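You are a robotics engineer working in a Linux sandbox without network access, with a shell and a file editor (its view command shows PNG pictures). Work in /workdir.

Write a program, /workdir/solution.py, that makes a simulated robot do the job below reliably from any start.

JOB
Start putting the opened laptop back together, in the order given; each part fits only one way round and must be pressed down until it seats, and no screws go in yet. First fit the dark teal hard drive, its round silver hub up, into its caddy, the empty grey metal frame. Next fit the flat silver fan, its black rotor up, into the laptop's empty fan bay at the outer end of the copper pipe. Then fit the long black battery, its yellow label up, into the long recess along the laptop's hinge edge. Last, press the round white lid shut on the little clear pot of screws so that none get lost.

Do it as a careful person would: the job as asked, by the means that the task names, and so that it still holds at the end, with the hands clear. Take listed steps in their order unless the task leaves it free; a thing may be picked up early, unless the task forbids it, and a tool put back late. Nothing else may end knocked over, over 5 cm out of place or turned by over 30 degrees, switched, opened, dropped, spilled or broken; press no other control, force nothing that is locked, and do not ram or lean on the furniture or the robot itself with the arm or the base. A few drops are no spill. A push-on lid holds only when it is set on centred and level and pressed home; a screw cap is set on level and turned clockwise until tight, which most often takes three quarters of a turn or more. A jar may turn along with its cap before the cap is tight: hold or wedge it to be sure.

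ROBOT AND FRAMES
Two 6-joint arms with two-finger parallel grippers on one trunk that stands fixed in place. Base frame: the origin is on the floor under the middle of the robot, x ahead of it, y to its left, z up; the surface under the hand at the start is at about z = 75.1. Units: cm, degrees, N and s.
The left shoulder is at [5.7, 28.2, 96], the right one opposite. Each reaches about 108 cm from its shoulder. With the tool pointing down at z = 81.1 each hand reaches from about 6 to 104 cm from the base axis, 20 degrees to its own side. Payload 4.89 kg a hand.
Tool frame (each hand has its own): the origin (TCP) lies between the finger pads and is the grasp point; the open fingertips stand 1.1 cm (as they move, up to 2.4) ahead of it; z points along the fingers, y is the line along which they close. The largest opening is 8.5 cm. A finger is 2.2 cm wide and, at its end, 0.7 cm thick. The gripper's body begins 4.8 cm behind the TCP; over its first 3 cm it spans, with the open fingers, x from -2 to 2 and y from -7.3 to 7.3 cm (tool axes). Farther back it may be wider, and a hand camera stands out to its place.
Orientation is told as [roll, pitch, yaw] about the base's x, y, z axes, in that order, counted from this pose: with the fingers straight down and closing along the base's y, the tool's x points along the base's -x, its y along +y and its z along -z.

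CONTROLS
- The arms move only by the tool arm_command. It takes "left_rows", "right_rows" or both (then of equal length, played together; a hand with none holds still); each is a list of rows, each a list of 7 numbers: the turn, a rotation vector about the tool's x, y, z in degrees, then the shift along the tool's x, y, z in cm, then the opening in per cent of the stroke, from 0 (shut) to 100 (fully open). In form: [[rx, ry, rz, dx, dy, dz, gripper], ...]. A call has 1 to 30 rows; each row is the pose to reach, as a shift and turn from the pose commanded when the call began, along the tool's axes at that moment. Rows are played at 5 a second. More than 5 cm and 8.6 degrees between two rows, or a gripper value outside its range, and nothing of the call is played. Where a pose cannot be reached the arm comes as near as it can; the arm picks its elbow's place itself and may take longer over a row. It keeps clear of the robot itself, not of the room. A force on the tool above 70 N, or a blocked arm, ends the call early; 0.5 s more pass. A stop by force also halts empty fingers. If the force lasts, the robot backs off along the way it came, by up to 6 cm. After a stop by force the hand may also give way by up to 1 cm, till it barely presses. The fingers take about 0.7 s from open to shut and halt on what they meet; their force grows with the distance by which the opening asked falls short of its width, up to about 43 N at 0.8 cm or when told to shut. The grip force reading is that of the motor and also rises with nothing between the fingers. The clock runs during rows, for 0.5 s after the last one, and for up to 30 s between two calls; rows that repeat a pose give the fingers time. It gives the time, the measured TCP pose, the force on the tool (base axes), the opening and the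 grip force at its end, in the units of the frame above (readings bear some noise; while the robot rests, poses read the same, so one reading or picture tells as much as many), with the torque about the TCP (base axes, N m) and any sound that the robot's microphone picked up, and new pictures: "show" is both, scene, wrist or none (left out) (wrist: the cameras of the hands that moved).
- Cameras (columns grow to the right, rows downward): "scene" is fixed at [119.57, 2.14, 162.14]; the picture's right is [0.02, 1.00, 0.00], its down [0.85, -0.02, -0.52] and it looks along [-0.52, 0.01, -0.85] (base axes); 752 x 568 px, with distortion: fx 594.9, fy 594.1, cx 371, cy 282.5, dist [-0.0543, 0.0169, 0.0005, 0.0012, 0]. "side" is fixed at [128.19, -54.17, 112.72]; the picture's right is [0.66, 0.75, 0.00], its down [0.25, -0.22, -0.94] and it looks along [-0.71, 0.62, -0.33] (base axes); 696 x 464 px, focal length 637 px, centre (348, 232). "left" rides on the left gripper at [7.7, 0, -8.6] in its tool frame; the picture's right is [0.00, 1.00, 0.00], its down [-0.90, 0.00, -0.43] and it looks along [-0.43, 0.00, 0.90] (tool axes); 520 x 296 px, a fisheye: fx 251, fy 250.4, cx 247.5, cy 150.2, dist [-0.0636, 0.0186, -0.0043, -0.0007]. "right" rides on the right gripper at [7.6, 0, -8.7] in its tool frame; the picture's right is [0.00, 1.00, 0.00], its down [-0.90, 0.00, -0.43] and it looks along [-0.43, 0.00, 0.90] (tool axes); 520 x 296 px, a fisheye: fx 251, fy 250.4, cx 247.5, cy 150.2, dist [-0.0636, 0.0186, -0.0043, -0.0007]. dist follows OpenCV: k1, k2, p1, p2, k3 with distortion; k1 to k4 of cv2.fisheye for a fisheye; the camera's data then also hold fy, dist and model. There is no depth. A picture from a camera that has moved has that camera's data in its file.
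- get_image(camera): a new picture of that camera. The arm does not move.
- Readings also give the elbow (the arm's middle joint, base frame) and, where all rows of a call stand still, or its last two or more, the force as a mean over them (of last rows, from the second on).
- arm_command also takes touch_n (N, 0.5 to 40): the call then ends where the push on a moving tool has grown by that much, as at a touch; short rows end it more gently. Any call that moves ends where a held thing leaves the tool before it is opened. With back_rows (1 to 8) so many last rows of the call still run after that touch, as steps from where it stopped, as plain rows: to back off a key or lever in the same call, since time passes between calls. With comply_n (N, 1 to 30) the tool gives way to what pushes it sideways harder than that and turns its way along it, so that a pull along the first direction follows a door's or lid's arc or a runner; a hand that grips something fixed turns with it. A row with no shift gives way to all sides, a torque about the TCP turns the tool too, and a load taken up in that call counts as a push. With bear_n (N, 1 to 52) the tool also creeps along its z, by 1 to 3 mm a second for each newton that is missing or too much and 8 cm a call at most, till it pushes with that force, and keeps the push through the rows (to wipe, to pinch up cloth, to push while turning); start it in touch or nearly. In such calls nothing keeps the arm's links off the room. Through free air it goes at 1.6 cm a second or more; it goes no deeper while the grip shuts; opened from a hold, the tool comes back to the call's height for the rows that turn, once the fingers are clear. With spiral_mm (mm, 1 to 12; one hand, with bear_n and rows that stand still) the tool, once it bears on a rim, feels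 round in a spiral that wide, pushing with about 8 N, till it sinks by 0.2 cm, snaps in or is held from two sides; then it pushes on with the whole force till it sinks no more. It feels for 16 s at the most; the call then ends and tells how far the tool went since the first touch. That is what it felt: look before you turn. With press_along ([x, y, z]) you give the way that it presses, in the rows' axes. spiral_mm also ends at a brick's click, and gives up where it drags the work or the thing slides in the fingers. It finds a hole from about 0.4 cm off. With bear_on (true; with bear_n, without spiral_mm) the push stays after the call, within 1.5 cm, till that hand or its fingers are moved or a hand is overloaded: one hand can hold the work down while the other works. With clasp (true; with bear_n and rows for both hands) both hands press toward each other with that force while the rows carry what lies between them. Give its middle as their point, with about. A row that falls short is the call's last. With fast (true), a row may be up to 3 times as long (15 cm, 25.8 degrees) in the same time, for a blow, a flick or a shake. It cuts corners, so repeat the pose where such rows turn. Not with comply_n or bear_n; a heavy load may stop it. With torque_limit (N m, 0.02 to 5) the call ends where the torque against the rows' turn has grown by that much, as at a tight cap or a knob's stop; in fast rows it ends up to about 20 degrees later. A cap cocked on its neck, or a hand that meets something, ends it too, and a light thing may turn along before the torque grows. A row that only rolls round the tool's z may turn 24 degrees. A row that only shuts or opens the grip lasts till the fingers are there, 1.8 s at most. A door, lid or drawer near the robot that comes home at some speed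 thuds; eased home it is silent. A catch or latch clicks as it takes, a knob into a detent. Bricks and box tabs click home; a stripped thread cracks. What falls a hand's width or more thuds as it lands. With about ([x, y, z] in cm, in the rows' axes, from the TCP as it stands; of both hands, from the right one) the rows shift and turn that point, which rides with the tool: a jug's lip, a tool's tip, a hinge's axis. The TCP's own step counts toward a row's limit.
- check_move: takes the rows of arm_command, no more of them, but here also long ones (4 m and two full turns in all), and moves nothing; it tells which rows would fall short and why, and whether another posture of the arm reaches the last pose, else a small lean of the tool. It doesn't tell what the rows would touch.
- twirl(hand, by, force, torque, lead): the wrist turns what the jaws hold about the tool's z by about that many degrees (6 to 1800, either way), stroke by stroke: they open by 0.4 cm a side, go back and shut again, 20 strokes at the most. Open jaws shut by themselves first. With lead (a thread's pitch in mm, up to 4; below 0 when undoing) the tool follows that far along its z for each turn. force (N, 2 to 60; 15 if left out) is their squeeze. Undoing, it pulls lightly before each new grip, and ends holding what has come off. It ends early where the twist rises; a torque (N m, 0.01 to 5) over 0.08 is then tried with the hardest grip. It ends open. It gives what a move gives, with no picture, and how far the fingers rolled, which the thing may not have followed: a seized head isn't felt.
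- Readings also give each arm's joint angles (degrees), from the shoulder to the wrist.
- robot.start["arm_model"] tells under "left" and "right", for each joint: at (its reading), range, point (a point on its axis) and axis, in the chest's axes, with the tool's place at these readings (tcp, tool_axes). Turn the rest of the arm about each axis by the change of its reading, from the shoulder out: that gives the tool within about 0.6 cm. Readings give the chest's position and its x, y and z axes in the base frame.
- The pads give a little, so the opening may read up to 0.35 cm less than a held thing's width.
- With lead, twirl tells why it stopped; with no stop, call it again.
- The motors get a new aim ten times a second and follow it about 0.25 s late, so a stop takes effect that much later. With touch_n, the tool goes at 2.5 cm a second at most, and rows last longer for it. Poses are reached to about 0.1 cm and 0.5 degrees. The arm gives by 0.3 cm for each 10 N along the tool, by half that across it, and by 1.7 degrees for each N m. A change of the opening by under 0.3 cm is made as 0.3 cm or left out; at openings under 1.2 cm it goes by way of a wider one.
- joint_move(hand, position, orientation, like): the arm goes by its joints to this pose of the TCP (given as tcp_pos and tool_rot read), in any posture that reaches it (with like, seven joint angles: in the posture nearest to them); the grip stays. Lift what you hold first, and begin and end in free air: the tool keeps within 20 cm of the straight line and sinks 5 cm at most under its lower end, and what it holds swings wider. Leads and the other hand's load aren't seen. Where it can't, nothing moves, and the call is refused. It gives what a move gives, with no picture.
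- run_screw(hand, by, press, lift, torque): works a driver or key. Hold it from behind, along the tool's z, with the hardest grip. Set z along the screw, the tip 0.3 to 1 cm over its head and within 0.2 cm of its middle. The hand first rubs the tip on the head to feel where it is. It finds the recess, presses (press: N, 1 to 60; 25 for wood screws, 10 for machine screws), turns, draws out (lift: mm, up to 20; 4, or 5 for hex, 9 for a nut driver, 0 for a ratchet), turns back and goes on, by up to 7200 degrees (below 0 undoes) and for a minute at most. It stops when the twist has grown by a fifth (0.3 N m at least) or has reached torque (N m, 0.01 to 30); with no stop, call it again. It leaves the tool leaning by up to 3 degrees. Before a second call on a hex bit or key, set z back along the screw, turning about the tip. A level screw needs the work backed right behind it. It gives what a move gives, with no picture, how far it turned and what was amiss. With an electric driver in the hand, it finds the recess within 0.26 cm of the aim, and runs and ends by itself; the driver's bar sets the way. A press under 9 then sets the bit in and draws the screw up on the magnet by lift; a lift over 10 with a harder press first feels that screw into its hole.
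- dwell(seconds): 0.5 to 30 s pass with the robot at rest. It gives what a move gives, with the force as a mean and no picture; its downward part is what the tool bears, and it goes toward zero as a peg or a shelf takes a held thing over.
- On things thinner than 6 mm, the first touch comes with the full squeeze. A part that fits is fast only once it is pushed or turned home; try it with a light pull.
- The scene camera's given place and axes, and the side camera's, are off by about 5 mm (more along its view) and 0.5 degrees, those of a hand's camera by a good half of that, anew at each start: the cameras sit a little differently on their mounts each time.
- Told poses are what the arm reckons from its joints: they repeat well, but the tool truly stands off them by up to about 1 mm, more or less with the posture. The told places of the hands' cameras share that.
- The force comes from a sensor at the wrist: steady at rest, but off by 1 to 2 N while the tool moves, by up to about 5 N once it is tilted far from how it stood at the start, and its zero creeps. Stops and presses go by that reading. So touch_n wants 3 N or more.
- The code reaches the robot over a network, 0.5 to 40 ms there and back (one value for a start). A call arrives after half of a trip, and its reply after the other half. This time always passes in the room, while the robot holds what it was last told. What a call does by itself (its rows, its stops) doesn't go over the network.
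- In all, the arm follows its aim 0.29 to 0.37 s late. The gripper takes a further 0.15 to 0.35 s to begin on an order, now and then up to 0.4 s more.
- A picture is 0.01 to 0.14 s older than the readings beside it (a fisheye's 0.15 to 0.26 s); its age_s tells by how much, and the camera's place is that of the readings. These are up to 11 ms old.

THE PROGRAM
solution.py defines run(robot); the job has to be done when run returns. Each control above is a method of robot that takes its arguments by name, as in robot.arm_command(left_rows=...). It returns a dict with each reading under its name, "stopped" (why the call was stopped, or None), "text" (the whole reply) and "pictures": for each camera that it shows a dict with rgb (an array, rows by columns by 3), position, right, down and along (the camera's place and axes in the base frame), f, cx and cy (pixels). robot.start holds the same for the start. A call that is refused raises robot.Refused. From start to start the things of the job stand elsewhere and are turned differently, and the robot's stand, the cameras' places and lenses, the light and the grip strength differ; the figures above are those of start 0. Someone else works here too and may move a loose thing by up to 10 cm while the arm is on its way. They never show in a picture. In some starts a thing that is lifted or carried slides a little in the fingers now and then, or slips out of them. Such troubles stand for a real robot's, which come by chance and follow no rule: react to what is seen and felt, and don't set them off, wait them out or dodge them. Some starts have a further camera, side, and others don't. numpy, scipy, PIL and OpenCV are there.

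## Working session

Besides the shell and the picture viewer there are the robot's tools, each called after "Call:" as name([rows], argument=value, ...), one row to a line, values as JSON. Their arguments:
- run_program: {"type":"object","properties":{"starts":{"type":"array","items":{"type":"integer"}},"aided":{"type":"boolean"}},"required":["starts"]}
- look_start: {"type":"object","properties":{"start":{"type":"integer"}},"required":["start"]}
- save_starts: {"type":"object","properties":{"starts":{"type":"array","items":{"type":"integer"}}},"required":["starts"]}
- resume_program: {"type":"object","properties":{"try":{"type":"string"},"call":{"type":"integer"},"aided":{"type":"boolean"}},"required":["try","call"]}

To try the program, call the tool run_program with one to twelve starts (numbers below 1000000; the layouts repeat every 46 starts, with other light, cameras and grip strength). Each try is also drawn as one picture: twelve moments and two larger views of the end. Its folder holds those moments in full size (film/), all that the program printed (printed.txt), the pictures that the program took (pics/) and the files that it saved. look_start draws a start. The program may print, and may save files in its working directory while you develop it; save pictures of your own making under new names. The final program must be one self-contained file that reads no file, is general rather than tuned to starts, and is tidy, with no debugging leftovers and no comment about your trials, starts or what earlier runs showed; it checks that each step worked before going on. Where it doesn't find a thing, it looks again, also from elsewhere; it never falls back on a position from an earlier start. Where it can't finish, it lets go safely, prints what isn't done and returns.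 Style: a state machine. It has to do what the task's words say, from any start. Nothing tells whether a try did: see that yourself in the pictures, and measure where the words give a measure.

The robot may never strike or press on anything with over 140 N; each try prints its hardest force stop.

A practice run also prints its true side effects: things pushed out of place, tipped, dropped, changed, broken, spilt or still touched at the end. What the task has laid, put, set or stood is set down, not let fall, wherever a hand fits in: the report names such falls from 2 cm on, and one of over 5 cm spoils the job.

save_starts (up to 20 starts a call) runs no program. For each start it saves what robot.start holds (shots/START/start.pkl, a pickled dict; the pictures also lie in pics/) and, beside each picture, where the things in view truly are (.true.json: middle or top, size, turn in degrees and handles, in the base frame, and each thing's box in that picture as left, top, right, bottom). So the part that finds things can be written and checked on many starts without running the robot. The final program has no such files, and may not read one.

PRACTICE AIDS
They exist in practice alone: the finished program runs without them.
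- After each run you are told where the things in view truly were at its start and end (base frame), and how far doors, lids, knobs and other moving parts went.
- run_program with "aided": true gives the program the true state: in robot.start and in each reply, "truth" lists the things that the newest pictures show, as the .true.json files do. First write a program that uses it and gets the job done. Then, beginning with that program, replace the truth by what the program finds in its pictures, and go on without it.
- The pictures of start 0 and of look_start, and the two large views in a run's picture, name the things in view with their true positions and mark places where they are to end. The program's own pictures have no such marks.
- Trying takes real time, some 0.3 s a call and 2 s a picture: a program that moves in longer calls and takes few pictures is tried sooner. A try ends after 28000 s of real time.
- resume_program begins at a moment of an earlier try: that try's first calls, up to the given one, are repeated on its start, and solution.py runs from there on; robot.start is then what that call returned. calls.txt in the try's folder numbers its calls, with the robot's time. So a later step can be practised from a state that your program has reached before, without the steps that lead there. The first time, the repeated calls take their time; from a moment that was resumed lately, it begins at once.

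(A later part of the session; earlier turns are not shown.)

```bash
cd /workdir && cat src/b_draw.py src/c_models.py src/d_see.py
```

```text
# ------------------------------------------------------------------ drawings of the things

CLOTH, BLACK, DARK, GREY = (95, 60, 44), (28, 28, 26), (52, 52, 48), (95, 95, 92)
STEEL, PALE, WHITE = (140, 138, 132), (170, 172, 168), (205, 203, 198)
TEAL, BLUE, SKY, GREEN = (32, 72, 70), (58, 80, 105), (65, 115, 165), (48, 96, 52)
GOLD, YELLOW, COPPER = (150, 122, 60), (212, 188, 55), (172, 105, 65)


def box(x0, x1, y0, y1):
    return [(x0, y0), (x1, y0), (x1, y1), (x0, y1)]


def disc(x, y, radius):
    return [(x + radius * np.cos(a), y + radius * np.sin(a)) for a in np.radians(np.arange(0, 360, 7.5))]


class Drawing:
    """A thing's top side as patches (colour, height, outline), painted in their order.

    The edges of patches with a height are used for fitting; those with None only give the look.
    """
    GRAIN = 0.02

    def __init__(self, name, top, patches, pitch=0.2, round_=False):
        self.name, self.top, self.round = name, top, round_
        corners = np.concatenate([outline for _, _, outline in patches])
        self.low, self.high = corners.min(0), corners.max(0)
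        self.hull = cv2.convexHull(corners.astype(np.float32))[:, 0]
        self.origin = self.low - 1.5
        width, height = np.ceil((self.high + 1.5 - self.origin) / self.GRAIN).astype(int)
        self.paint = np.full((height, width, 3), CLOTH, np.uint8)
        self.cover = np.zeros((height, width), np.uint8)
        for colour, _, outline in patches:
            outline = [np.round(self.pixels(outline) * 16).astype(np.int32)]
            cv2.fillPoly(self.paint, outline, colour, shift=4)
            cv2.fillPoly(self.cover, outline, 255, shift=4)
        samples = np.concatenate([self.trace(z, outline, pitch) for _, z, outline in patches if z is not None])
        sides = [self.colours(samples[:, :2] + d * samples[:, 3:5]) for d in (-0.04, 0.04)]
        samples = samples[np.abs(sides[0] - sides[1]).max(1) > 15]
        self.points, self.normals = samples[:, :3], samples[:, 3:]

    @staticmethod
    def trace(z, outline, pitch):
        """Points along an outline, away from its corners, with their normals."""
        loop = np.array(list(outline) + [outline[0]], float)
        run = np.r_[0, np.cumsum(np.linalg.norm(np.diff(loop, axis=0), axis=1))]
        count = max(8, int(run[-1] / pitch))
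        spots = (np.arange(count) + 0.5) * run[-1] / count
        before, at, after = (np.c_[np.interp(s, run, loop[:, 0]), np.interp(s, run, loop[:, 1])]
                             for s in ((spots + d) % run[-1] for d in (-0.07, 0, 0.07)))
        chord = after - before
        length = np.linalg.norm(chord, axis=1)
        rows = np.c_[at, np.full(count, z), chord[:, 1] / length, -chord[:, 0] / length, np.zeros(count)]
        return rows[length > 0.131]

    @cached_property
    def rim(self):
        """Points on the table all round the thing."""
        return self.trace(0.0, self.hull, 0.8)[:, :3]

    def pixels(self, points):
        return (np.asarray(points) - self.origin) / self.GRAIN

    def colours(self, points):
        return sample(self.paint, self.pixels(points))

    def template(self, yaw, grain):
        """The colours and the weights of the drawing turned by yaw, centred on its origin."""
        frame = Pose.flat(0, 0, 0, yaw)
        half = np.ceil((np.abs(self.hull @ frame.R[:2, :2].T).max(0) + 0.6) / grain).astype(int)
        fine = [(np.arange((2 * h + 1) * 3) - 3 * h - 1) * grain / 3 for h in half]
        spots = self.pixels(np.dstack(np.meshgrid(*fine)) @ frame.R[:2, :2])
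        colour, cover = (cv2.resize(sample(layer, spots), tuple(2 * half + 1), interpolation=cv2.INTER_AREA)
                         for layer in (self.paint, self.cover))
        weight = cv2.dilate(cover, cv2.getStructuringElement(cv2.MORPH_ELLIPSE, (2 * int(0.55 / grain) + 1,) * 2))
        return cv2.GaussianBlur(colour, (0, 0), 0.7), (weight > 20).astype(np.float32)


def sample(image, pixels):
    """The image's values at the given (column, row) places, of any shape."""
    pixels = np.asarray(pixels, np.float32)
    grid = pixels.reshape(len(pixels), -1, 2)
    values = cv2.remap(image, grid, None, cv2.INTER_LINEAR, borderMode=cv2.BORDER_REPLICATE)
    return values.reshape(pixels.shape[:-1] + image.shape[2:]).astype(np.float32)


# Each drawing has its origin on the thing's underside; the laptop's is on the table under it.
DRIVE = Drawing("hard drive", 0.7, [
    (DARK, None, box(-5, 5, -3.5, 3.5)),
    (GOLD, None, box(-5, -4.55, -2.05, 2.25)),
    (TEAL, None, [(-4.52, -3.3), (1.24, -3.31), (2.19, -2.4), (2.2, 2.82), (1.59, 3.31), (-4.52, 3.3)]),
    (PALE, 0.67, disc(-0.4, 0, 1.12)), (GOLD, None, disc(-0.4, 0, 0.97)), (PALE, None, disc(-0.4, 0, 0.45)),
    *[(STEEL, 0.7, disc(x, y, 0.31)) for x in (-3.6, 4.06) for y in (-3.085, 3.085)],
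    (PALE, 0.69, box(-2.54, -1.97, -2.33, -1.28)), (PALE, 0.6, box(2.8, 3.61, 1.17, 2.02)),
    *[(PALE, 0.6, disc(x, y, 0.19)) for x, y in ((2.61, 0.49), (4.21, 0.99), (3.61, -2.01))]])

CADDY = Drawing("caddy", 0.5, [
    (DARK, None, box(-5, 4.8, -3.55, 3.55)),
    (CLOTH, 0.06, box(-4.2, 3.61, -2.78, 2.8)),
    (GREY, None, box(4.1, 4.8, -3.55, 3.55)),
    (STEEL, 0.47, box(4.75, 4.86, -3.5, 3.5)),
    (STEEL, 0.52, box(4.8, 5.8, 2.49, 3.16)), (STEEL, 0.52, box(4.8, 5.8, -3.14, -2.45)),
    (STEEL, 0.49, disc(5.85, 2.82, 0.33)), (STEEL, 0.49, disc(5.85, -2.82, 0.33)),
    (STEEL, 0.86, box(-6.05, 4.9, 3.56, 3.66)), (STEEL, 0.86, box(-6.05, 4.9, -3.63, -3.53)),
    (STEEL, 0.87, disc(-6.02, 3.32, 0.31)), (STEEL, 0.87, disc(-6.02, -3.25, 0.31)),
    *[(DARK, None, disc(x, y, 0.12)) for x, y in ((5.85, 2.82), (5.85, -2.82), (-6.02, 3.32), (-6.02, -3.25))]],
    pitch=0.25)

FAN = Drawing("fan", 0.7, [
    (PALE, 0.71, [(-3.47, -3.1), (0.44, -3.0), (1.61, -2.72), (2.32, -2.26), (2.86, -1.63), (3.17, -0.84),
                  (3.35, 0.23), (3.19, 1.29), (2.79, 2.36), (2.16, 3.19), (1.32, 3.8), (0.61, 4.04),
                  (-0.71, 4.21), (-3.49, 4.06)]),
    (WHITE, None, box(-3.6, -2.65, -0.4, 3.2)),
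    (BLACK, 0.68, disc(-0.02, -0.02, 1.99)), (DARK, None, disc(0, 0, 1.15))])

BATTERY = Drawing("battery", 1.0, [
    (DARK, None, [(-14.35, -1.15), (-5.2, -1.15), (-5.2, -1.7), (14.35, -1.55), (14.35, 1.7), (-14.35, 1.7)]),
    (YELLOW, 0.98, box(-5.14, 4.84, -1.63, -0.43)), (WHITE, 0.98, box(4.84, 9.59, -1.63, -0.43))])

POT = Drawing("pot", 1.65, [(STEEL, 1.65, disc(0, 0, 1.66)), (CLOTH, 1.65, disc(0, 0, 1.56))], pitch=0.15, round_=True)

LID = Drawing("lid", 0.7, [(WHITE, 0.68, disc(0, 0, 1.86))], pitch=0.15, round_=True)

LAPTOP = Drawing("laptop", 1.4, [
    (DARK, None, box(-17.45, 17.45, -12.3, 12.2)),
    (PALE, None, box(-16.7, 17, -3.8, 8.65)), (PALE, None, box(-15, -3.6, -11.6, -3.7)),
    (BLUE, None, box(-3, 17.3, -12, 1)),
    (DARK, 1.04, box(-12.57, -5.64, -10.52, -4.99)), (DARK, 1.03, box(-14.34, -13.33, -10.91, -7.74)),
    (DARK, None, box(-2, 0.4, 6.1, 8.3)), (DARK, None, box(2.7, 6.6, 6.15, 8.3)), (DARK, None, box(6, 8.2, 1.2, 3)),
    (DARK, 1.1, box(9.8, 13.65, 8.59, 9.6)),
    (WHITE, 1.55, box(-1.54, 0.41, 6.86, 7.73)),
    (GREEN, None, box(3.65, 5.85, 1, 3.9)), (WHITE, 1.66, box(3.65, 5.85, 1.6, 3.25)),
    (STEEL, 1.43, [(14.01, 9.25), (17.1, 9.36), (17.06, 11.39), (15.42, 11.38), (15.3, 10.52), (14.06, 10.41)]),
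    (DARK, 1.46, disc(14.52, 9.92, 0.19)), (DARK, 1.46, disc(16.18, 9.93, 0.19)),
    (GREY, 1.47, [(-17.52, 9.83), (-14.38, 9.76), (-14.45, 10.36), (-15.83, 10.41), (-15.88, 11.28), (-17.52, 11.22)]),
    (STEEL, None, box(15.9, 16.9, 1.2, 8.3)),
    (COPPER, None, [(5.75, -3.25), (11.14, -3.19), (12.77, -2.8), (14.14, -2.13), (15.18, -1.11), (15.73, 0.03),
                    (15.95, 1.24), (15.9, 4.78), (14.95, 4.78), (14.95, 0.6), (14.2, -0.9), (13.28, -1.63),
                    (11.98, -2.17), (10.56, -2.37), (5.73, -2.59)]),
    (DARK, 2.03, box(14.88, 15.91, 1.42, 1.99)), (WHITE, 2.05, box(14.95, 15.9, 4.76, 8.43)),
    (YELLOW, 1.85, box(16.06, 17.41, 0.36, 1.06)),
    *[(WHITE, 1.7, disc(x, y, 0.29)) for x, y in ((10.54, -0.22), (11.24, -0.23), (11.93, -0.49), (11.84, -1.25))],
    (WHITE, 1.56, box(9.62, 10.2, 0, 1.03)),
    (GREEN, None, box(4.3, 11.2, -7.65, -5)), (WHITE, 1.66, box(5.19, 10.52, -6.86, -5.75)),
    (WHITE, 1.56, box(13.77, 15.38, -5.1, -4.37)), (WHITE, 1.73, box(15.86, 17.37, -4.67, -3.07)),
    (WHITE, 1.74, box(15.38, 17.41, -8.56, -7.35)), (WHITE, None, box(1.89, 3.15, -11.35, -10)),
    *[(DARK, 1.05, disc(x, y, 0.14)) for x, y in ((-11.07, 7.93), (-7.4, 7.93), (-7.42, 4.93), (-10.32, 2.93),
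                                                 (-6.3, 2.97), (-11.02, 0.97), (-6.98, 1.0), (-15.37, 3.0))],
    (GREY, 1.02, box(-5.37, -3.8, 5.65, 6.29)), (GREY, 1.02, box(-5.37, -3.81, -0.06, 0.59))], pitch=0.25)

# ------------------------------------------------------------------ seeing

LYING = (5.0, 5.0, 0.0, 0.0, 0.0, 30.0)      # how far a pose may differ from the guess: shifts, turns
LOOSE = (2.0, 2.0, 0.4, 5.0, 5.0, 20.0)
HELD = (2.0, 2.0, 0.02, 0.0, 0.0, 20.0)
SLID = (2.0, 2.0, 0.3, 0.0, 8.0, 20.0)
KNOWN = (0.1, 0.1, 0.0, 0.0, 0.0, 0.1)
MOUNT_PLAY = (0.4, 0.4, 0.4, 0.4, 0.4, 0.4)
GOOD_FIT = 0.4
SURE_FIT = 0.7


class View:
    """A picture with its camera. A hand camera's view also knows the hand, which hides things."""

    def __init__(self, picture, mount=None, tool=None, opening=None):
        self.data, self.tool, self.opening = picture, tool, opening
        self.rgb = np.asarray(picture["rgb"], np.float32)
        axes = np.array([picture[name] for name in ("right", "down", "along")], float).T
        self.told = Pose(picture["position"], Rotation.from_matrix(axes).as_matrix())
        self.camera = self.told if mount is None else self.told.nudged(mount)
        self.screens = []

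    def project(self, points, camera=None):
        x, y, z = np.moveaxis((camera or self.camera).inverse()(points), -1, 0)
        k = self.data.get("dist")
        if self.data.get("model") == "fisheye":
            radius = np.hypot(x, y) + 1e-9
            angle = np.minimum(np.arctan2(radius, z), 1.35)
            scale = angle * np.polyval([k[3], k[2], k[1], k[0], 1], angle ** 2) / radius
            x, y = x * scale, y * scale
        else:
            x, y = np.clip(x / np.maximum(z, 1e-3), -1.5, 1.5), np.clip(y / np.maximum(z, 1e-3), -1.5, 1.5)
            if k is not None:
                r2 = x * x + y * y
                gain = np.polyval([k[4], k[1], k[0], 1], r2)
                x, y = (x * gain + 2 * k[2] * x * y + k[3] * (r2 + 2 * x * x),
                        y * gain + 2 * k[3] * x * y + k[2] * (r2 + 2 * y * y))
        return np.stack([self.data["f"] * x + self.data["cx"],
                         self.data.get("fy", self.data["f"]) * y + self.data["cy"]], -1)

    def shows(self, points):
        """Which points lie in the picture and are hidden neither by the hand nor by a screen."""
        pixels = self.project(points)
        shown = ((pixels > 3) & (pixels < np.array(self.rgb.shape[1::-1]) - 4)).all(-1)
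        if self.tool is not None:
            shown &= np.linalg.norm(pixels - [self.data["cx"], self.data["cy"]], axis=-1) < 215
            eye, ends = (self.tool.inverse()(p) for p in (self.camera.p, points))
            for x in (1.3, 0.0, -1.3):
                share = (eye[0] - x) / np.maximum(eye[0] - ends[..., 0], 1e-3)
                _, y, z = np.moveaxis(eye + (ends - eye) * share[..., None], -1, 0)
                behind = tip_reach(self.opening) + 0.25 - z
                beside = np.abs(y) - self.opening / 2
                finger = (beside > -0.2 - 1.2 * np.maximum(behind - 3.5, 0)) & (beside < 1.2 + 0.9 * behind)
                shown &= ~((share < 1.03) & (behind > 0) & (finger | (z < -3.6)))
        for drawing, pose in self.screens:
            eye, ends = (pose.inverse()(p) for p in (self.camera.p, points))
            for z in (0.0, drawing.top):
                share = (eye[2] - z) / np.maximum(eye[2] - ends[..., 2], 1e-3)
                spot = (eye + (ends - eye) * share[..., None])[..., :2]
                inside = (np.linalg.norm(spot, axis=-1) < drawing.high[0] + 0.1 if drawing.round else
                          ((spot > drawing.low - 0.05) & (spot < drawing.high + 0.05)).all(-1))
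                shown &= ~(inside & (share < 1.0))
        return shown

    @cached_property
    def cloth(self):
        """1 where the picture shows the tablecloth, which is reddish and has little blue."""
        red, green, blue = np.moveaxis(np.log(cv2.GaussianBlur(self.rgb, (0, 0), 2.0) + 4.0), -1, 0)
        redness = red - green
        brown = redness > np.percentile(redness, 75)
        return ((redness > 0.2 * np.median(redness[brown])) & (blue < np.median(blue[brown]) + 0.75)).astype(np.float32)

    def from_above(self, area, z, grain):
        """The picture laid flat on a plane, rows along y; its known part; the first cell's place."""
        xs, ys = (np.arange(low, high, grain) for low, high in area)
        points = np.dstack(np.meshgrid(xs, ys) + (np.full((len(ys), len(xs)), z),))
        blur = 0.4 * grain * self.data["f"] / (1.2 * (self.camera.p[2] - z))
        return (sample(cv2.GaussianBlur(self.rgb, (0, 0), blur), self.project(points)),
                self.shows(points), points[0, 0])


def tones(rgb):
    """Brightness and two colour differences, in which light and colour cast are mere offsets."""
    r, g, b = np.moveaxis(np.log(rgb + 12.0), -1, 0)
    return np.dstack([(r + g + b) / 3, 2.5 * (r - g), 1.5 * (g - b)]).astype(np.float32)


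def likeness_of_pattern(drawing, rgb, known, grain):
    """For each cell of a flat picture: how well the drawing matches there, and at which yaw."""
    image = tones(rgb)
    image = (image - np.median(image[known], 0)) * known[..., None]
    energy = (image ** 2).sum(2)
    best, best_yaw = np.zeros(known.shape, np.float32), np.zeros(known.shape)

    def summed(layer, kernel):
        return cv2.filter2D(layer, -1, kernel, borderType=cv2.BORDER_CONSTANT)

    for yaw in np.arange(-180, 180, 5 if drawing is BATTERY else 7.5):
        colours, weight = drawing.template(yaw, grain)
        weight /= weight.sum()
        pattern = tones(colours)
        pattern -= np.tensordot(weight, pattern, 2)
        spread = np.sum(weight[..., None] * pattern ** 2)
        match = sum(summed(image[..., c], weight * pattern[..., c]) for c in range(3))
        variance = summed(energy, weight) - (summed(image, weight) ** 2).sum(2)
        likeness = match / np.sqrt(spread * (np.maximum(variance, 0) + 0.1 * spread))
        best_yaw[likeness > best] = yaw
        best = np.maximum(best, likeness)
    return best, best_yaw


def likeness_of_circle(drawing, rgb, known, grain):
    """The same for the lid, a pale disc, and for the pot, of which only the pale rim shows."""
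    blue = np.log(rgb[..., 2] + 12.0)
    blue[~known] = np.median(blue[known])
    size, votes = blue.shape[::-1], np.zeros(blue.shape, np.float32)

    def at(radius, angle):
        shift = np.c_[np.eye(2), -along(angle)[:2] * radius / grain]
        return cv2.warpAffine(blue, shift, size, borderMode=cv2.BORDER_REPLICATE)

    angles = np.arange(0, 360, 15)
    for angle in angles:
        if drawing is POT:
            contrast = (at(1.61, angle) - np.maximum(at(1.3, angle), at(1.92, angle))) / 0.2
        else:
            inner = at(1.6, angle)
            contrast = (inner - at(2.1, angle) - 2 * np.abs(inner - at(0.7, angle))) / 0.4
        votes += np.clip(contrast, -0.3, 1)
    return votes / len(angles), np.zeros(blue.shape)


def search(drawing, view, area, z, count=3):
    """The likeliest poses of a thing that lies at height z, with their likeness."""
    size = np.max(drawing.high - drawing.low)
    grain = 0.1 if drawing.round else float(np.clip(size / 40, 0.2, 0.35 if drawing is BATTERY else 0.6))
    area = [(low - size / 2, high + size / 2) for low, high in area]
    rgb, known, corner = view.from_above(area, z + drawing.top, grain)
    if known.sum() < 50:
        return []
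    best, yaws = (likeness_of_circle if drawing.round else likeness_of_pattern)(drawing, rgb, known, grain)
    for axis, (low, high) in enumerate(TABLE_AREA):
        places = corner[axis] + np.arange(best.shape[1 - axis]) * grain
        best *= np.expand_dims((places > low) & (places < high), axis)
    found = []
    for _ in range(count):
        _, likeness, _, (column, row) = cv2.minMaxLoc(best)
        if likeness < 0.3:
            break
        found.append((likeness, Pose.flat(corner[0] + column * grain, corner[1] + row * grain, z, yaws[row, column])))
        cv2.circle(best, (column, row), int(max(2.0, size / 4) / grain), 0, -1)
    return found


def match_edges(drawing, pose, view, reach):
    """For each edge point in view: where the picture shows it, within reach pixels across the edge.

    Gives the points, their places and normals in the picture, and how alike they look.
    """
    shown = view.shows(pose(drawing.points))
    if drawing is LID:      # on the camera's side its wall may look just like its top
        shown &= np.sum((pose.inverse()(view.camera.p) - drawing.points) * drawing.normals, 1) < 0.5
    points, normals = drawing.points[shown], drawing.normals[shown]
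    if len(points) == 0:
        return points, np.zeros((0, 2)), np.zeros((0, 2)), np.zeros(0)
    at = view.project(pose(points))
    across, tangent = ((view.project(pose(points + 0.01 * d)) - at) / 0.01 for d in (normals, np.cross(UP, normals)))
    tangent /= np.linalg.norm(tangent, axis=1, keepdims=True) + 1e-9
    normal = tangent[:, ::-1] * [1, -1]
    scale = np.sum(across * normal, 1)
    normal *= np.sign(scale)[:, None]
    steps = np.arange(-24, 25) / 6 / np.maximum(np.abs(scale), 1.0)[:, None]
    expected = drawing.colours(points[:, None, :2] + steps[..., None] * normals[:, None, :2])
    expected = gaussian_filter1d(expected, 5.0, axis=1, order=1, mode="nearest")[:, 9:40:3] * 6
    offsets = np.arange(-2 * reach - 8, 2 * reach + 9) / 2
    line = at[:, None] + offsets[:, None] * normal[:, None]
    seen = sum(sample(view.rgb, line + side * tangent[:, None]) for side in (-1, 0, 1)) / 3
    seen = gaussian_filter1d(seen, 0.8, axis=1, order=1, mode="nearest")[:, 2:-2] * 2
    windows = np.lib.stride_tricks.sliding_window_view(seen, expected.shape[1], axis=1)
    wanted = np.sum(expected ** 2, (1, 2))[:, None] + 1e-6
    overlap = np.einsum("nsck,nkc->ns", windows, expected)
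    likeness = overlap / np.sqrt(wanted * (np.sum(windows ** 2, (2, 3)) + 0.02 * wanted + 6))
    merit = np.maximum(likeness, 0) ** 2 * np.minimum(overlap / wanted, 0.6) * (1 - 0.3 * np.linspace(-1, 1, likeness.shape[1]) ** 2)
    peak = (overlap[:, 1:-1] >= overlap[:, :-2]) & (overlap[:, 1:-1] >= overlap[:, 2:])
    rows, k = np.arange(len(at)), np.argmax(merit[:, 1:-1] * peak, 1) + 1
    before, top, after = (overlap[rows, k + d] for d in (-1, 0, 1))
    shift = (k + np.clip(0.5 * (after - before) / np.maximum(2 * top - before - after, 1e-6), -1, 1) - 2 * reach - 1) / 2
    return points, at + shift[:, None] * normal, normal, likeness[rows, k] * peak[rows, k - 1]


@dataclass
class Sighting:
    pose: Pose
    fit: float                  # the share of the edges in view that lie where the drawing has them
    shown: float                # the share of the drawing's edges that were in view
    mount: np.ndarray = None


def fit_drawing(drawing, guess, views, play=LYING, reaches=(12, 6, 3, 2), mount=None):
    """Fit a pose to the edges in the views; with a mount given, fit the camera's mount as well."""
    play = np.r_[play, MOUNT_PLAY if mount is not None else np.zeros(6)]
    play[3:6] *= not drawing.round
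    free = np.flatnonzero(play)
    state = np.r_[np.zeros(6), np.zeros(6) if mount is None else mount]

    def misfit(state):
        pose = guess.nudged(state[:6])
        return np.concatenate([
            np.sum((view.project(pose(points), None if mount is None else view.told.nudged(state[6:])) - at) * normal, 1)
            for view, (points, at, normal, _) in zip(views, matches)])

    for reach in reaches:
        if mount is not None:
            for view in views:
                view.camera = view.told.nudged(state[6:])
        matches = [match_edges(drawing, guess.nudged(state[:6]), view, reach) for view in views]
        likeness = np.concatenate([match[3] for match in matches])
        if len(likeness) < 12:
            return Sighting(guess, 0.0, 0.0, mount)
        errors = misfit(state)
        slopes = np.array([misfit(state + 0.01 * np.eye(12)[k]) - errors for k in free]).T / 0.01
        step = np.zeros(len(free))
        for width in np.geomspace(reach / 2, max(reach / 8, 0.4), 8):
            weights = np.clip((likeness - 0.4) / 0.5, 0, 1) ** 2 / (1 + ((errors + slopes @ step) / width) ** 2) ** 2
            step = -np.linalg.solve((slopes.T * weights) @ slopes + np.diag(play[free] ** -2.0),
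                                    (slopes.T * weights) @ errors + state[free] / play[free] ** 2)
        state[free] += step
    agreeing = (np.abs(misfit(state)) < 0.8) & (likeness > 0.6)
    return Sighting(guess.nudged(state[:6]), float(agreeing.mean()), len(agreeing) / len(drawing.points), state[6:])


def recognise(drawing, view, guess, loose):
    """The best sighting of a thing near a guess, or None. A loose thing may lie on top of another."""
    area = [(centre - 11.0, centre + 11.0) for centre in guess.p[:2]]
    guesses = [guess] + [pose for height in ((0.0, 1.5) if loose else (0.0,))
                         for _, pose in search(drawing, view, area, TABLE_Z + height, 2)]
    sightings = []
    for pose in guesses:
        if loose:
            sighting = fit_drawing(drawing, pose, [view], LOOSE, (12, 8, 5, 3, 2))
            pose = sighting.pose
        if not loose or pose.p[2] < TABLE_Z + 0.4:
            flat = fit_drawing(drawing, pose.levelled().at_height(TABLE_Z), [view])
            sighting = sighting if loose and sighting.fit > flat.fit + 0.08 else flat
        sightings.append(sighting)
    best = max(sightings, key=lambda sighting: sighting.fit * min(sighting.shown, 0.5))
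    return best if best.fit > (GOOD_FIT if drawing is CADDY else SURE_FIT) and best.shown > 0.2 else None


class Floorplan:
    """How far each place on the table is from the things that lie there, but for one of them."""
    GRAIN = 0.25

    def __init__(self, views, poses, but):
        xs, ys = (np.arange(low, high, self.GRAIN) for low, high in TABLE_AREA)
        points = np.dstack(np.meshgrid(xs, ys) + (np.full((len(ys), len(xs)), TABLE_Z),))
        self.corner = points[0, 0, :2]
        taken = np.zeros(points.shape[:2], np.uint8)
        for view in views:
            taken |= view.shows(points) & (sample(view.cloth, view.project(points)) < 0.5)
        own = [self.cells(poses[but](but.rim)).round().astype(np.int32)]
        cv2.fillPoly(taken, own, 0)
        cv2.polylines(taken, own, True, 0, 6)
        taken = cv2.morphologyEx(taken, cv2.MORPH_OPEN, np.ones((3, 3), np.uint8))
        for drawing, pose in poses.items():
            if drawing is not but:
                cv2.fillPoly(taken, [self.cells(pose(drawing.rim)).round().astype(np.int32)], 1)
        self.room = (cv2.distanceTransform(1 - taken, cv2.DIST_L2, 5)
                     - cv2.distanceTransform(taken, cv2.DIST_L2, 5)) * self.GRAIN

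    def cells(self, points):
        return (points[:, :2] - self.corner) / self.GRAIN

    def clearance(self, points):
        return float(sample(self.room, self.cells(points)).min())


def tip_reach(opening):
    """How far the fingertips stand ahead of the TCP: they swing forward as the hand shuts."""
    return float(np.interp(opening, [0, 1.7, 3.0, 3.7, 4.7, 5.9, 7.0, 7.8, 8.5],
                           [2.36, 2.41, 2.32, 2.24, 2.10, 1.89, 1.61, 1.33, 1.07]))
```

```bash
cd /workdir && ls runs | tail -14; for s in 69 83; do echo == $s; tail -25 runs/021_start$s/trace.txt | cut -c1-220; done
```

```text
019_start58
019_start63
019_start73
020_start63
021_start100
021_start101
021_start63
021_start69
021_start83
021_start89
021_start93
021_start95
021_start98
021_start99
== 69
     v11 REC caddy (90.19 -6.73 75.10 | 120.83 t0.0) fit 0.55 shown 1.00 [0.55, 0.55, 0.08]
t102 c50 JUDGE hard drive [right] miss (27.56 -3.01 -0.06 | -121.00 t0.0) snapped False
t102 c50 PLAN hard drive [right] 
t107 c54 PICK hard drive [right] left 0 0 spare 14.6 -6.5 aside (78.93 6.00 75.10 | -0.17 t0.0)
     v13 hard drive (79.03 18.02 75.10 | 0.09 t0.0) fit 0.96 shown 1.00 moved 0.11 
     feel True off goal (0.08 0.07 0.24 | 0.01 t0.0) tip -0.00 F [0.  0.3 1.1] w 8.11
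     v14 hard drive (79.00 18.01 75.10 | 0.08 t0.0) fit 0.96 shown 1.00 moved 0.03 
     v15 HELD (-0.06 0.02 -1.90 | 0.08 t0.1) [0.98, 0.94, 0.94, 0.94]
t137 c71 PUT_ASIDE hard drive [left] held (-0.06 0.02 -1.90 | 0.08 t0.1) w 6.96
     feel True off goal (0.04 -0.05 0.56 | -0.24 t0.0) tip 0.24 F [-0.3  0.  -0.1] w 6.96
     push [3, 7, 3] sank -0.01 False
t148 c76 LET_GO hard drive [left] held (-0.06 0.02 -1.90 | 0.08 t0.1) w 6.96 miss (17.24 3.15 -0.09 | -121.24 t0.1)
t152 c78 FIND hard drive [left] 
     v16 REC hard drive (78.92 6.01 75.10 | -0.25 t0.0) fit 0.98 shown 1.00 [0.98, 0.98, 0.98, 0.98, 0.1, 0.09, 0.98, 0.98, 0.12]
     v17 REC caddy (90.19 -6.73 75.10 | 120.98 t0.0) fit 0.75 shown 1.00 [0.75, 0.75, 0.2]
t162 c86 JUDGE hard drive [left] miss (17.28 3.09 -0.06 | -121.22 t0.0) snapped False
t162 c86 PLAN hard drive [left] 
t162 c86 PICK hard drive [left] right 0 -5 spare 2.0 0.2 aside None
      >> t177 right hand out of reach, approached as far as the arm can: row 3 (row 3: joint 3 at its end (1 is at the shoulder); short by 1.8 cm and 0.0 degrees)
Stopped: the right arm cannot get where it has to
Not done: fit the hard drive into its caddy
Not done: fit the fan into its bay
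Not done: fit the battery into its recess
Not done: press the lid shut on the pot of screws
END t185
== 83
     v59 laptop (51.53 22.67 75.10 | 85.76 t0.0) fit 0.91 shown 0.13 moved 0.03 
t409 c261 LOWER battery [left] held (0.09 0.04 -2.45 | -179.95 t0.3) w 3.27
     v60 HELD (0.07 0.04 -2.45 | -179.96 t0.3) [1.0, 1.0, 0.9, 0.87]
     v60 laptop (51.57 22.64 75.10 | 85.74 t0.0) fit 0.86 shown 0.13 moved 0.05 
      >> t420 heard: pop
     feel True off goal (0.00 0.01 0.55 | 0.01 t0.5) tip 1.47 F [ 0.   0.1 -1.7] w 3.27
      >> t425 heard: snap
     push [3, 10, 12, 18, 4] sank 0.17 True
t428 c275 LET_GO battery [left] held (0.07 0.04 -2.45 | -179.96 t0.3) w 3.27 miss (0.02 0.01 0.03 | -0.10 t0.6)
t432 c277 FIND battery [left] 
     v61 REC battery (40.88 22.79 76.17 | 85.84 t2.3) fit 0.99 shown 1.00 [0.99, 0.99, 0.17, 0.16, 0.99, 0.2]
     v61 laptop (51.49 22.67 75.10 | 85.82 t0.0) fit 0.91 shown 0.38 moved 0.08 
t437 c281 JUDGE battery [left] miss (-0.02 -0.06 -0.05 | 0.02 t2.3) snapped True
t437 c281 FIND hard drive [left] 
     v62 REC hard drive (93.21 -0.89 75.10 | -146.23 t0.0) fit 1.00 shown 1.00 [1.0, 1.0, 1.0, 1.0, 0.14, 0.35, 0.98, 1.0, 0.07]
     v62 caddy (92.67 -1.16 75.10 | -146.35 t0.0) fit 0.81 shown 0.71 moved 0.22 
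t446 c285 JUDGE hard drive [left] miss (-0.05 0.06 -0.06 | 0.12 t0.0) snapped False
t446 c285 PRESS hard drive [left] 
      >> t462 right hand out of reach, approached as far as the arm can: row 4 (row 4: joint 3 at its end (1 is at the shoulder); short by 1.1 cm and 0.0 degrees)
Stopped: the right arm cannot get where it has to
Not done: fit the hard drive into its caddy
Not done: fit the fan into its bay
Not done: fit the battery into its recess
Not done: press the lid shut on the pot of screws
END t471
```

```bash
cd /workdir && cat runs/021_start101/trace.txt | cut -c1-200 | head -80
```

```text
t0 c0 SURVEY hard drive [left] 
     v1 laptop (44.64 13.37 75.10 | 90.85 t0.0) fit 0.94 shown 1.31 moved 0.16 [0.16 0.3  0.11 0.03 0.14 0.12]
t35 c16 FIND hard drive [left] 
     v4 REC hard drive (74.05 18.01 75.10 | -0.21 t0.0) fit 0.99 shown 1.00 [0.98, 0.99, 0.98, 0.99, 0.16, 0.14, 0.98, 0.99, 0.14]
     v5 REC caddy (79.35 -14.80 75.10 | -119.89 t0.0) fit 0.88 shown 1.00 [0.88, 0.88, 0.09]
t47 c23 JUDGE hard drive [left] miss (-25.25 -20.95 -0.06 | 119.67 t0.0) snapped False
t47 c23 PLAN hard drive [left] 
t47 c23 PICK hard drive [left] right 0 5 spare 2.3 9.7 aside None
      >> t49 left hand out of reach, approached as far as the arm can: row 6 (row 6: joint 3 at its end (1 is at the shoulder); short by 2.7 cm and 0.0 degrees)
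      >> t50 left hand out of reach, approached as far as the arm can: row 1 (row 1: joint 3 at its end (1 is at the shoulder); short by 1.9 cm and 1.0 degrees)
     v6 laptop (44.68 13.35 75.10 | 91.34 t0.0) fit 0.94 shown 1.51 moved 0.05 [ 0.44  0.29  0.16 -0.04  0.13 -0.18]
     v9 hard drive (74.04 17.97 75.10 | 0.08 t0.0) fit 0.99 shown 1.00 moved 0.04 
     feel True off goal (0.03 0.02 0.23 | -0.08 t0.4) tip -0.02 F [-0.7 -0.1  1.2] w 8.13
     v10 hard drive (74.04 17.98 75.10 | 0.11 t0.0) fit 0.95 shown 1.00 moved 0.01 
     v11 HELD (-0.07 0.01 -2.01 | 0.11 t5.4) [0.94, 0.94, 0.94, 0.94]
t98 c51 CARRY hard drive [right] held (-0.07 0.01 -2.01 | 0.11 t5.4) w 6.95
     v12 HELD (-0.08 0.02 -2.01 | 0.06 t5.4) [0.94, 0.96, 0.96, 0.95]
     v13 HELD (-0.13 0.09 -2.01 | 0.06 t5.4) [0.94, 0.97, 0.97, 0.97]
     v13 caddy (79.30 -14.83 75.10 | -119.87 t0.0) fit 0.48 shown 0.36 moved 0.06 
t104 c56 LOWER hard drive [right] held (-0.13 0.09 -2.01 | 0.06 t5.4) w 6.95
     v14 HELD (-0.16 0.09 -2.01 | 0.08 t5.4) [0.93, 0.97, 0.97, 0.97]
     v14 caddy (79.33 -14.79 75.10 | -119.87 t0.0) fit 0.52 shown 0.09 moved 0.06 
     feel True off goal (-0.00 -0.05 0.69 | -0.03 t0.2) tip 0.94 F [-0.2 -0.1  2.3] w 6.95
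     feel True off goal (0.12 0.04 1.05 | -0.04 t0.2) tip 1.07 F [ 0.7  0.  -0.2] w 6.95
t125 c70 LOWER hard drive [right] held (-0.16 0.09 -2.01 | 0.08 t5.4) w 6.95
     v15 HELD (-0.16 0.08 -2.02 | 0.12 t5.4) [0.96, 0.97, 0.97, 0.97]
     v15 caddy (79.84 -15.10 75.10 | -119.89 t0.0) fit 0.45 shown 0.08 moved 0.20 
     feel True off goal (0.05 0.02 0.68 | -0.07 t0.1) tip 0.94 F [ 0.4 -0.6  1.5] w 6.95
      >> t142 STOP stopped in row 4 (right hand): the held thing left the tool; the commanded pose is now the measured 
     feel True off goal (0.11 0.04 1.20 | 0.02 t1.5) tip 1.00 F [-0.3  0.1  0. ] w 6.05
t143 c84 LET_GO hard drive [right] held (-0.16 0.08 -2.02 | 0.12 t5.4) w 6.05 miss (0.33 0.01 0.85 | -0.11 t1.5)
t147 c86 FIND hard drive [right] 
     v16 REC hard drive (81.96 -15.90 75.32 | -121.10 t2.4) fit 0.99 shown 1.00 [0.14, 0.99, 0.8, 0.16, 0.09, 0.99, 0.8, 0.07]
     v16 caddy (80.32 -14.97 75.10 | -116.66 t0.0) fit 0.07 shown 0.57 moved 0.35 
     v17 REC caddy None [0.09, 0.35]
      >> t175 left hand out of reach, approached as far as the arm can: row 2 (row 2: joint 3 at its end (1 is at the shoulder); short by 0.7 cm and 0.0 degrees)
     v19 REC caddy None [0.09, 0.26, 0.28]
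     v20 REC caddy None [0.21, 0.21, 0.22]
     v21 REC caddy None [0.2, 0.21, 0.07]
     v23 REC caddy None [0.12, 0.06, 0.06]
     v24 REC caddy None [0.28, 0.25, 0.04]
     v25 REC caddy None [0.18, 0.06, 0.16]
     v27 REC caddy None [0.04, 0.15, 0.08]
     v28 REC caddy None [0.08, 0.08]
     v29 REC caddy None [0.12, 0.24, 0.11]
     v31 REC caddy None [0.1, 0.18, 0.1]
     v32 REC caddy None [0.19, 0.19, 0.17]
     v33 REC caddy None [0.06, 0.11, 0.08]
     v35 REC caddy None [0.18, 0.18, 0.16]
     v36 REC caddy None [0.11, 0.2, 0.12]
     v37 REC caddy None [0.02, 0.15, 0.08]
      >> t296 left hand out of reach, approached as far as the arm can: row 2 (row 2: joint 3 at its end (1 is at the shoulder); short by 0.7 cm and 0.0 degrees)
     v39 REC caddy None [0.1, 0.23, 0.05]
     v40 REC caddy None [0.19, 0.19, 0.14]
     v41 REC caddy None [0.19, 0.2, 0.04]
     v43 REC caddy None [0.14, 0.07, 0.08]
     v44 REC caddy None [0.24, 0.26, 0.04]
     v45 REC caddy None [0.17, 0.15, 0.07]
     v47 REC caddy None [0.07, 0.18, 0.06]
     v48 REC caddy None [0.1, 0.09]
     v49 REC caddy None [0.15, 0.23, 0.12]
     v51 REC caddy None [0.15, 0.14, 0.16]
     v52 REC caddy None [0.09, 0.23, 0.1]
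     v53 REC caddy None [0.11, 0.11, 0.08]
     v55 REC caddy None [0.15, 0.15, 0.16]
     v56 REC caddy None [0.12, 0.15, 0.1]
     v57 REC caddy None [0.12, 0.15, 0.13]
Stopped: the caddy is nowhere to be seen
Not done: fit the hard drive into its caddy
Not done: fit the fan into its bay
Not done: fit the battery into its recess
Not done: press the lid shut on the pot of screws
END t409
```

```bash
cd /workdir && for d in runs/019* runs/021*; do echo == $d; awk '/PICK hard drive/{print} /LOWER hard drive/{p=1} /LET_GO|PUT_ASIDE|CARRY/{if(p)print; p=0} p&&/feel|caddy|>>/{print}' $d/trace.txt | cut -c1-170; grep -A0 "JUDGE hard drive" $d/trace.txt | tail -n +2 | cut -c1-120; done
```

```text
== runs/019_start57
t66 c37 PICK hard drive [left] left 0 5 spare 21.6 0.3 aside None
     v14 caddy (89.29 4.04 75.10 | -102.75 t0.0) fit 0.56 shown 0.09 moved 0.01 
     feel True off goal (0.08 0.01 0.62 | -0.01 t0.2) tip 0.98 F [ 0.2 -0.3  1.6] w 6.96
     feel True off goal (0.07 -0.04 0.60 | -0.31 t0.2) tip 0.71 F [0.5 0.  1. ] w 6.96
t103 c65 LET_GO hard drive [left] held (-0.01 0.01 -2.16 | 0.04 t7.4) w 6.96 miss (0.19 -0.06 0.25 | -0.29 t0.2)
--
t66 c37 JUDGE hard drive [left] miss (-9.67 -18.06 -0.06 | 102.79 t0.0) snapped False
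--
t112 c71 JUDGE hard drive [left] miss (0.02 0.01 -0.06 | 0.11 t0.0) snapped False
--
t127 c82 JUDGE hard drive [left] miss (-0.01 0.06 -0.06 | 0.09 t0.0) snapped True
== runs/019_start58
t50 c26 PICK hard drive [left] left 0 0 spare 14.6 -1.3 aside (80.97 23.97 75.10 | 25.22 t0.0)
t88 c50 PICK hard drive [left] left 180 0 spare 4.9 10.5 aside None
     v17 caddy (78.61 7.78 75.10 | 168.10 t0.0) fit 0.78 shown 0.22 moved 0.10 
     feel True off goal (0.00 -0.11 0.80 | 0.14 t0.1) tip 1.03 F [0.8 0.8 1.1] w 7.0
     feel True off goal (0.05 0.01 0.77 | -0.05 t0.0) tip 0.75 F [ 0.5 -0.6  1.5] w 7.0
t132 c79 LET_GO hard drive [left] held (-0.05 0.01 -1.88 | 179.85 t0.1) w 7.0 miss (0.15 -0.03 0.42 | -0.05 t0.0)
--
t88 c50 JUDGE hard drive [left] miss (1.70 -16.34 -0.06 | -143.02 t0.0) snapped False
--
t139 c85 JUDGE hard drive [left] miss (-0.09 0.00 -0.06 | 0.05 t0.0) snapped False
--
t155 c96 JUDGE hard drive [left] miss (-0.01 0.04 -0.06 | -0.05 t0.0) snapped True
== runs/019_start63
t50 c26 PICK hard drive [left] left 0 0 spare 9.7 -9.2 aside (83.99 11.96 75.10 | 0.17 t0.0)
t84 c51 PICK hard drive [left] right 0 15 spare 1.9 2.3 aside None
     v20 caddy (94.01 -6.63 75.10 | 57.49 t0.0) fit 0.70 shown 0.16 moved 0.03 
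     feel True off goal (0.20 -0.08 0.73 | 0.07 t0.4) tip 0.98 F [-0.8 -1.   0.7] w 6.96
     feel True off goal (0.17 -0.04 0.74 | -0.13 t0.3) tip 0.73 F [-0.4 -0.9  1. ] w 6.96
t152 c95 LET_GO hard drive [right] held (-0.17 -0.05 -2.16 | 0.21 t15.3) w 6.96 miss (0.18 -0.02 0.40 | -0.08 t0.3)
--
t84 c51 JUDGE hard drive [left] miss (10.90 18.32 -0.06 | -56.29 t0.0) snapped False
--
t160 c101 JUDGE hard drive [right] miss (0.00 -0.05 -0.06 | 0.03 t0.0) snapped False
--
t177 c112 JUDGE hard drive [right] miss (0.06 -0.05 -0.06 | 0.05 t0.0) snapped True
== runs/019_start73
t49 c25 PICK hard drive [left] left 0 0 spare 14.5 -2.2 aside (79.03 23.97 75.10 | 24.57 t0.0)
t91 c54 PICK hard drive [left] left 180 10 spare 4.2 2.4 aside None
     v17 caddy (89.01 0.44 75.10 | 158.47 t0.0) fit 0.78 shown 0.23 moved 0.05 
     feel True off goal (0.15 -0.03 0.67 | -0.31 t0.2) tip 0.97 F [-0.9 -0.5  0.9] w 6.96
     feel True off goal (0.09 0.04 0.71 | 0.02 t0.0) tip 0.76 F [-0.5  0.7  0.4] w 6.96
t136 c86 LET_GO hard drive [left] held (-0.01 -0.00 -2.16 | 179.97 t10.3) w 6.96 miss (0.24 -0.06 0.36 | 0.02 t0.0)
--
t91 c54 JUDGE hard drive [left] miss (18.52 -18.27 -0.06 | -134.21 t0.0) snapped False
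--
t143 c92 JUDGE hard drive [left] miss (0.21 0.00 0.18 | 0.04 t2.3) snapped False
--
t161 c105 JUDGE hard drive [left] miss (-0.07 -0.01 -0.06 | 0.09 t0.0) snapped True
== runs/021_start100
t46 c21 PICK hard drive [left] left 0 0 spare 19.3 3.2 aside None
t88 c50 PICK hard drive [left] left 0 0 spare 18.2 3.2 aside None
t123 c74 PICK hard drive [left] left 0 0 spare 18.2 3.2 aside None
     v23 caddy (69.70 -18.22 75.10 | 105.41 t0.0) fit 0.85 shown 0.07 moved 0.05 
     feel True off goal (-0.04 -0.03 0.86 | 0.05 t0.2) tip 1.05 F [-0.5  0.   1. ] w 6.97
     feel True off goal (0.02 -0.01 0.87 | -0.08 t0.1) tip 0.81 F [ 0.2 -0.7  0.8] w 6.97
t166 c103 LET_GO hard drive [left] held (0.03 -0.01 -1.86 | 0.23 t0.5) w 6.97 miss (0.23 0.01 0.52 | -0.08 t0.1)
--
t88 c50 JUDGE hard drive [left] miss (28.93 -11.15 -0.06 | -85.44 t0.0) snapped False
--
t123 c74 JUDGE hard drive [left] miss (29.00 -11.18 -0.06 | -85.48 t0.0) snapped False
--
t176 c109 JUDGE hard drive [left] miss (0.24 -0.03 0.18 | 0.10 t2.2) snapped False
--
t196 c122 JUDGE hard drive [left] miss (-0.06 -0.02 -0.06 | -0.00 t0.0) snapped True
== runs/021_start101
t47 c23 PICK hard drive [left] right 0 5 spare 2.3 9.7 aside None
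     v14 caddy (79.33 -14.79 75.10 | -119.87 t0.0) fit 0.52 shown 0.09 moved 0.06 
     feel True off goal (-0.00 -0.05 0.69 | -0.03 t0.2) tip 0.94 F [-0.2 -0.1  2.3] w 6.95
     feel True off goal (0.12 0.04 1.05 | -0.04 t0.2) tip 1.07 F [ 0.7  0.  -0.2] w 6.95
     v15 caddy (79.84 -15.10 75.10 | -119.89 t0.0) fit 0.45 shown 0.08 moved 0.20 
     feel True off goal (0.05 0.02 0.68 | -0.07 t0.1) tip 0.94 F [ 0.4 -0.6  1.5] w 6.95
      >> t142 STOP stopped in row 4 (right hand): the held thing left the tool; the commanded pose is now the measured 
     feel True off goal (0.11 0.04 1.20 | 0.02 t1.5) tip 1.00 F [-0.3  0.1  0. ] w 6.05
t143 c84 LET_GO hard drive [right] held (-0.16 0.08 -2.02 | 0.12 t5.4) w 6.05 miss (0.33 0.01 0.85 | -0.11 t1.5)
== runs/021_start63
t50 c26 PICK hard drive [left] left 0 0 spare 9.7 -9.2 aside (84.01 11.99 75.10 | 0.10 t0.0)
t90 c53 PICK hard drive [left] right 0 15 spare 1.7 2.3 aside None
     v20 caddy (94.02 -6.64 75.10 | 57.40 t0.0) fit 0.70 shown 0.17 moved 0.02 
     feel True off goal (0.22 -0.05 0.67 | 0.04 t0.3) tip 0.98 F [-0.7 -1.6  1.5] w 6.96
     feel True off goal (0.26 -0.02 0.96 | -0.23 t0.5) tip 1.03 F [-0.8 -0.6 -0.1] w 6.96
     v21 caddy (93.46 -6.38 75.10 | 57.38 t0.0) fit 0.57 shown 0.17 moved 0.23 
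     feel True off goal (0.18 -0.02 0.73 | 0.04 t0.2) tip 1.03 F [-1.  -0.7  0.2] w 6.96
     feel True off goal (0.19 -0.02 0.71 | -0.01 t0.1) tip 0.78 F [-0.8 -1.4  0. ] w 6.96
t177 c109 LET_GO hard drive [right] held (-0.18 -0.05 -2.25 | -0.05 t17.2) w 6.96 miss (0.32 -0.01 0.39 | -0.04 t0.1)
--
t90 c53 JUDGE hard drive [left] miss (10.95 18.31 -0.06 | -57.25 t0.0) snapped False
--
t185 c115 JUDGE hard drive [right] miss (0.38 -0.00 0.18 | 0.03 t1.9) snapped False
--
t225 c143 JUDGE hard drive [right] miss (0.05 -0.05 -0.06 | 0.08 t0.0) snapped True
== runs/021_start69
t107 c54 PICK hard drive [right] left 0 0 spare 14.6 -6.5 aside (78.93 6.00 75.10 | -0.17 t0.0)
t162 c86 PICK hard drive [left] right 0 -5 spare 2.0 0.2 aside None
--
t102 c50 JUDGE hard drive [right] miss (27.56 -3.01 -0.06 | -121.00 t0.0) snapped False
--
t162 c86 JUDGE hard drive [left] miss (17.28 3.09 -0.06 | -121.22 t0.0) snapped False
== runs/021_start83
t51 c26 PICK hard drive [left] left 0 0 spare 15.9 -6.3 aside (79.04 15.08 75.10 | -89.73 t0.0)
t95 c53 PICK hard drive [left] right 180 15 spare 2.5 1.2 aside None
t161 c95 PICK hard drive [right] right 180 15 spare 2.8 1.4 aside None
     v27 caddy (92.94 -1.70 75.10 | -146.66 t0.0) fit 0.81 shown 0.30 moved 0.05 
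     feel True off goal (0.14 -0.04 0.75 | 0.06 t0.2) tip 0.92 F [0.6 0.3 2.4] w 6.96
     feel True off goal (0.26 0.00 0.74 | -0.06 t0.2) tip 0.70 F [-0.4  0.6  0.5] w 6.96
t201 c123 LET_GO hard drive [right] held (-0.04 -0.02 -2.12 | 179.94 t15.2) w 6.96 miss (0.13 -0.03 0.43 | -0.01 t0.2)
--
t95 c53 JUDGE hard drive [left] miss (2.84 -21.58 -0.06 | 56.40 t0.0) snapped False
--
t161 c95 JUDGE hard drive [right] miss (2.71 -20.30 -0.06 | 52.18 t0.0) snapped False
--
t208 c129 JUDGE hard drive [right] miss (0.14 0.02 -0.06 | 0.16 t0.0) snapped False
--
t224 c140 JUDGE hard drive [right] miss (-0.08 0.01 -0.06 | 0.17 t0.0) snapped True
--
t446 c285 JUDGE hard drive [left] miss (-0.05 0.06 -0.06 | 0.12 t0.0) snapped False
== runs/021_start89
t99 c49 PICK hard drive [right] left 0 -15 spare 3.8 0.5 aside None
     v17 caddy (89.94 -2.05 75.10 | 105.17 t0.0) fit 0.62 shown 0.06 moved 0.02 
     feel True off goal (-0.17 -0.03 0.61 | -0.16 t0.1) tip 0.96 F [-0.2  0.1  1.3] w 6.96
     feel True off goal (-0.08 0.03 0.63 | -0.21 t0.1) tip 0.71 F [-1.1  0.6  0.2] w 6.96
t158 c85 LET_GO hard drive [left] held (0.16 -0.04 -2.26 | 0.28 t14.9) w 6.96 miss (0.29 0.05 0.28 | -0.21 t0.1)
--
t99 c49 JUDGE hard drive [right] miss (26.36 -0.97 -0.06 | -105.24 t0.0) snapped False
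--
t168 c91 JUDGE hard drive [left] miss (0.16 -0.20 -0.06 | -0.72 t0.0) snapped False
--
t212 c116 JUDGE hard drive [right] miss (-0.00 -0.04 -0.06 | -0.05 t0.0) snapped True
== runs/021_start93
t46 c22 PICK hard drive [left] left 0 -10 spare 3.6 0.5 aside None
     v11 caddy (87.82 -0.70 75.10 | 86.70 t0.0) fit 0.68 shown 0.07 moved 0.00 
     feel True off goal (-0.16 -0.05 0.77 | -0.03 t0.2) tip 1.00 F [1.  0.3 1.6] w 6.95
     feel True off goal (-0.07 0.04 0.78 | 0.04 t0.1) tip 0.75 F [ 0.7 -0.1  0.5] w 6.95
t87 c50 LET_GO hard drive [left] held (0.06 0.01 -2.07 | -0.02 t10.1) w 6.95 miss (0.26 0.06 0.43 | 0.02 t0.1)
--
t96 c56 JUDGE hard drive [left] miss (0.22 -0.05 -0.06 | -0.05 t0.0) snapped False
--
t113 c67 JUDGE hard drive [left] miss (-0.01 -0.03 -0.06 | -0.04 t0.0) snapped True
== runs/021_start95
t51 c25 PICK hard drive [left] left 0 0 spare 11.1 -5.1 aside (83.99 8.95 75.10 | -89.78 t0.0)
t99 c55 PICK hard drive [left] right 180 15 spare 1.7 4.8 aside None
     v20 caddy (90.29 -3.91 75.10 | -154.87 t0.0) fit 0.74 shown 0.31 moved 0.03 
     feel True off goal (0.21 -0.05 0.67 | -0.25 t0.3) tip 0.97 F [ 1.  -0.6  1.8] w 6.96
     feel True off goal (0.18 0.02 0.66 | -0.07 t0.2) tip 0.72 F [ 0.9 -0.1  1.3] w 7.0
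t174 c102 LET_GO hard drive [right] held (-0.20 0.04 -2.19 | -179.94 t15.2) w 7.0 miss (0.20 -0.03 0.34 | -0.12 t0.2)
--
t99 c55 JUDGE hard drive [left] miss (0.90 -14.29 -0.06 | 65.23 t0.0) snapped False
--
t181 c108 JUDGE hard drive [right] miss (0.18 -0.04 -0.06 | 0.05 t0.0) snapped False
--
t196 c119 JUDGE hard drive [right] miss (-0.07 -0.01 -0.06 | -0.02 t0.0) snapped True
== runs/021_start98
t45 c22 PICK hard drive [left] left 0 0 spare 14.6 1.5 aside None
t85 c50 PICK hard drive [left] left 180 0 spare 4.4 1.7 aside None
     v17 caddy (82.81 -3.66 75.10 | -164.81 t0.0) fit 0.80 shown 0.22 moved 0.02 
     feel True off goal (-0.04 -0.02 0.73 | -0.30 t0.1) tip 1.01 F [ 0.1 -0.6  0. ] w 7.0
     feel True off goal (0.05 0.01 0.73 | 0.13 t0.2) tip 0.76 F [-0.2 -0.6  0.2] w 7.0
t124 c79 LET_GO hard drive [left] held (-0.06 -0.01 -1.94 | 179.72 t0.3) w 7.0 miss (0.15 -0.02 0.38 | 0.13 t0.2)
--
t85 c50 JUDGE hard drive [left] miss (4.89 -0.61 0.51 | 3.91 t2.7) snapped False
--
t131 c85 JUDGE hard drive [left] miss (-0.10 0.00 -0.06 | 0.12 t0.0) snapped False
--
t146 c96 JUDGE hard drive [left] miss (-0.03 0.03 -0.06 | 0.13 t0.0) snapped True
== runs/021_start99
t47 c21 PICK hard drive [left] right 0 0 spare 3.9 9.3 aside None
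     v14 caddy (78.55 -18.16 75.10 | -125.60 t0.0) fit 0.61 shown 0.08 moved 0.01 
     feel True off goal (-0.04 -0.03 0.74 | 0.08 t0.5) tip 0.94 F [-0.4 -0.7  0.9] w 6.95
     feel True off goal (-0.01 -0.01 0.76 | 0.10 t0.1) tip 0.73 F [ 0.  -0.3  0.6] w 6.95
t124 c68 LET_GO hard drive [right] held (0.14 0.00 -1.88 | 0.29 t0.2) w 6.95 miss (0.18 0.01 0.41 | 0.10 t0.1)
--
t134 c74 JUDGE hard drive [right] miss (0.23 0.01 0.18 | 0.30 t2.2) snapped False
--
t153 c87 JUDGE hard drive [right] miss (-0.02 0.02 -0.06 | 0.14 t0.0) snapped True
```

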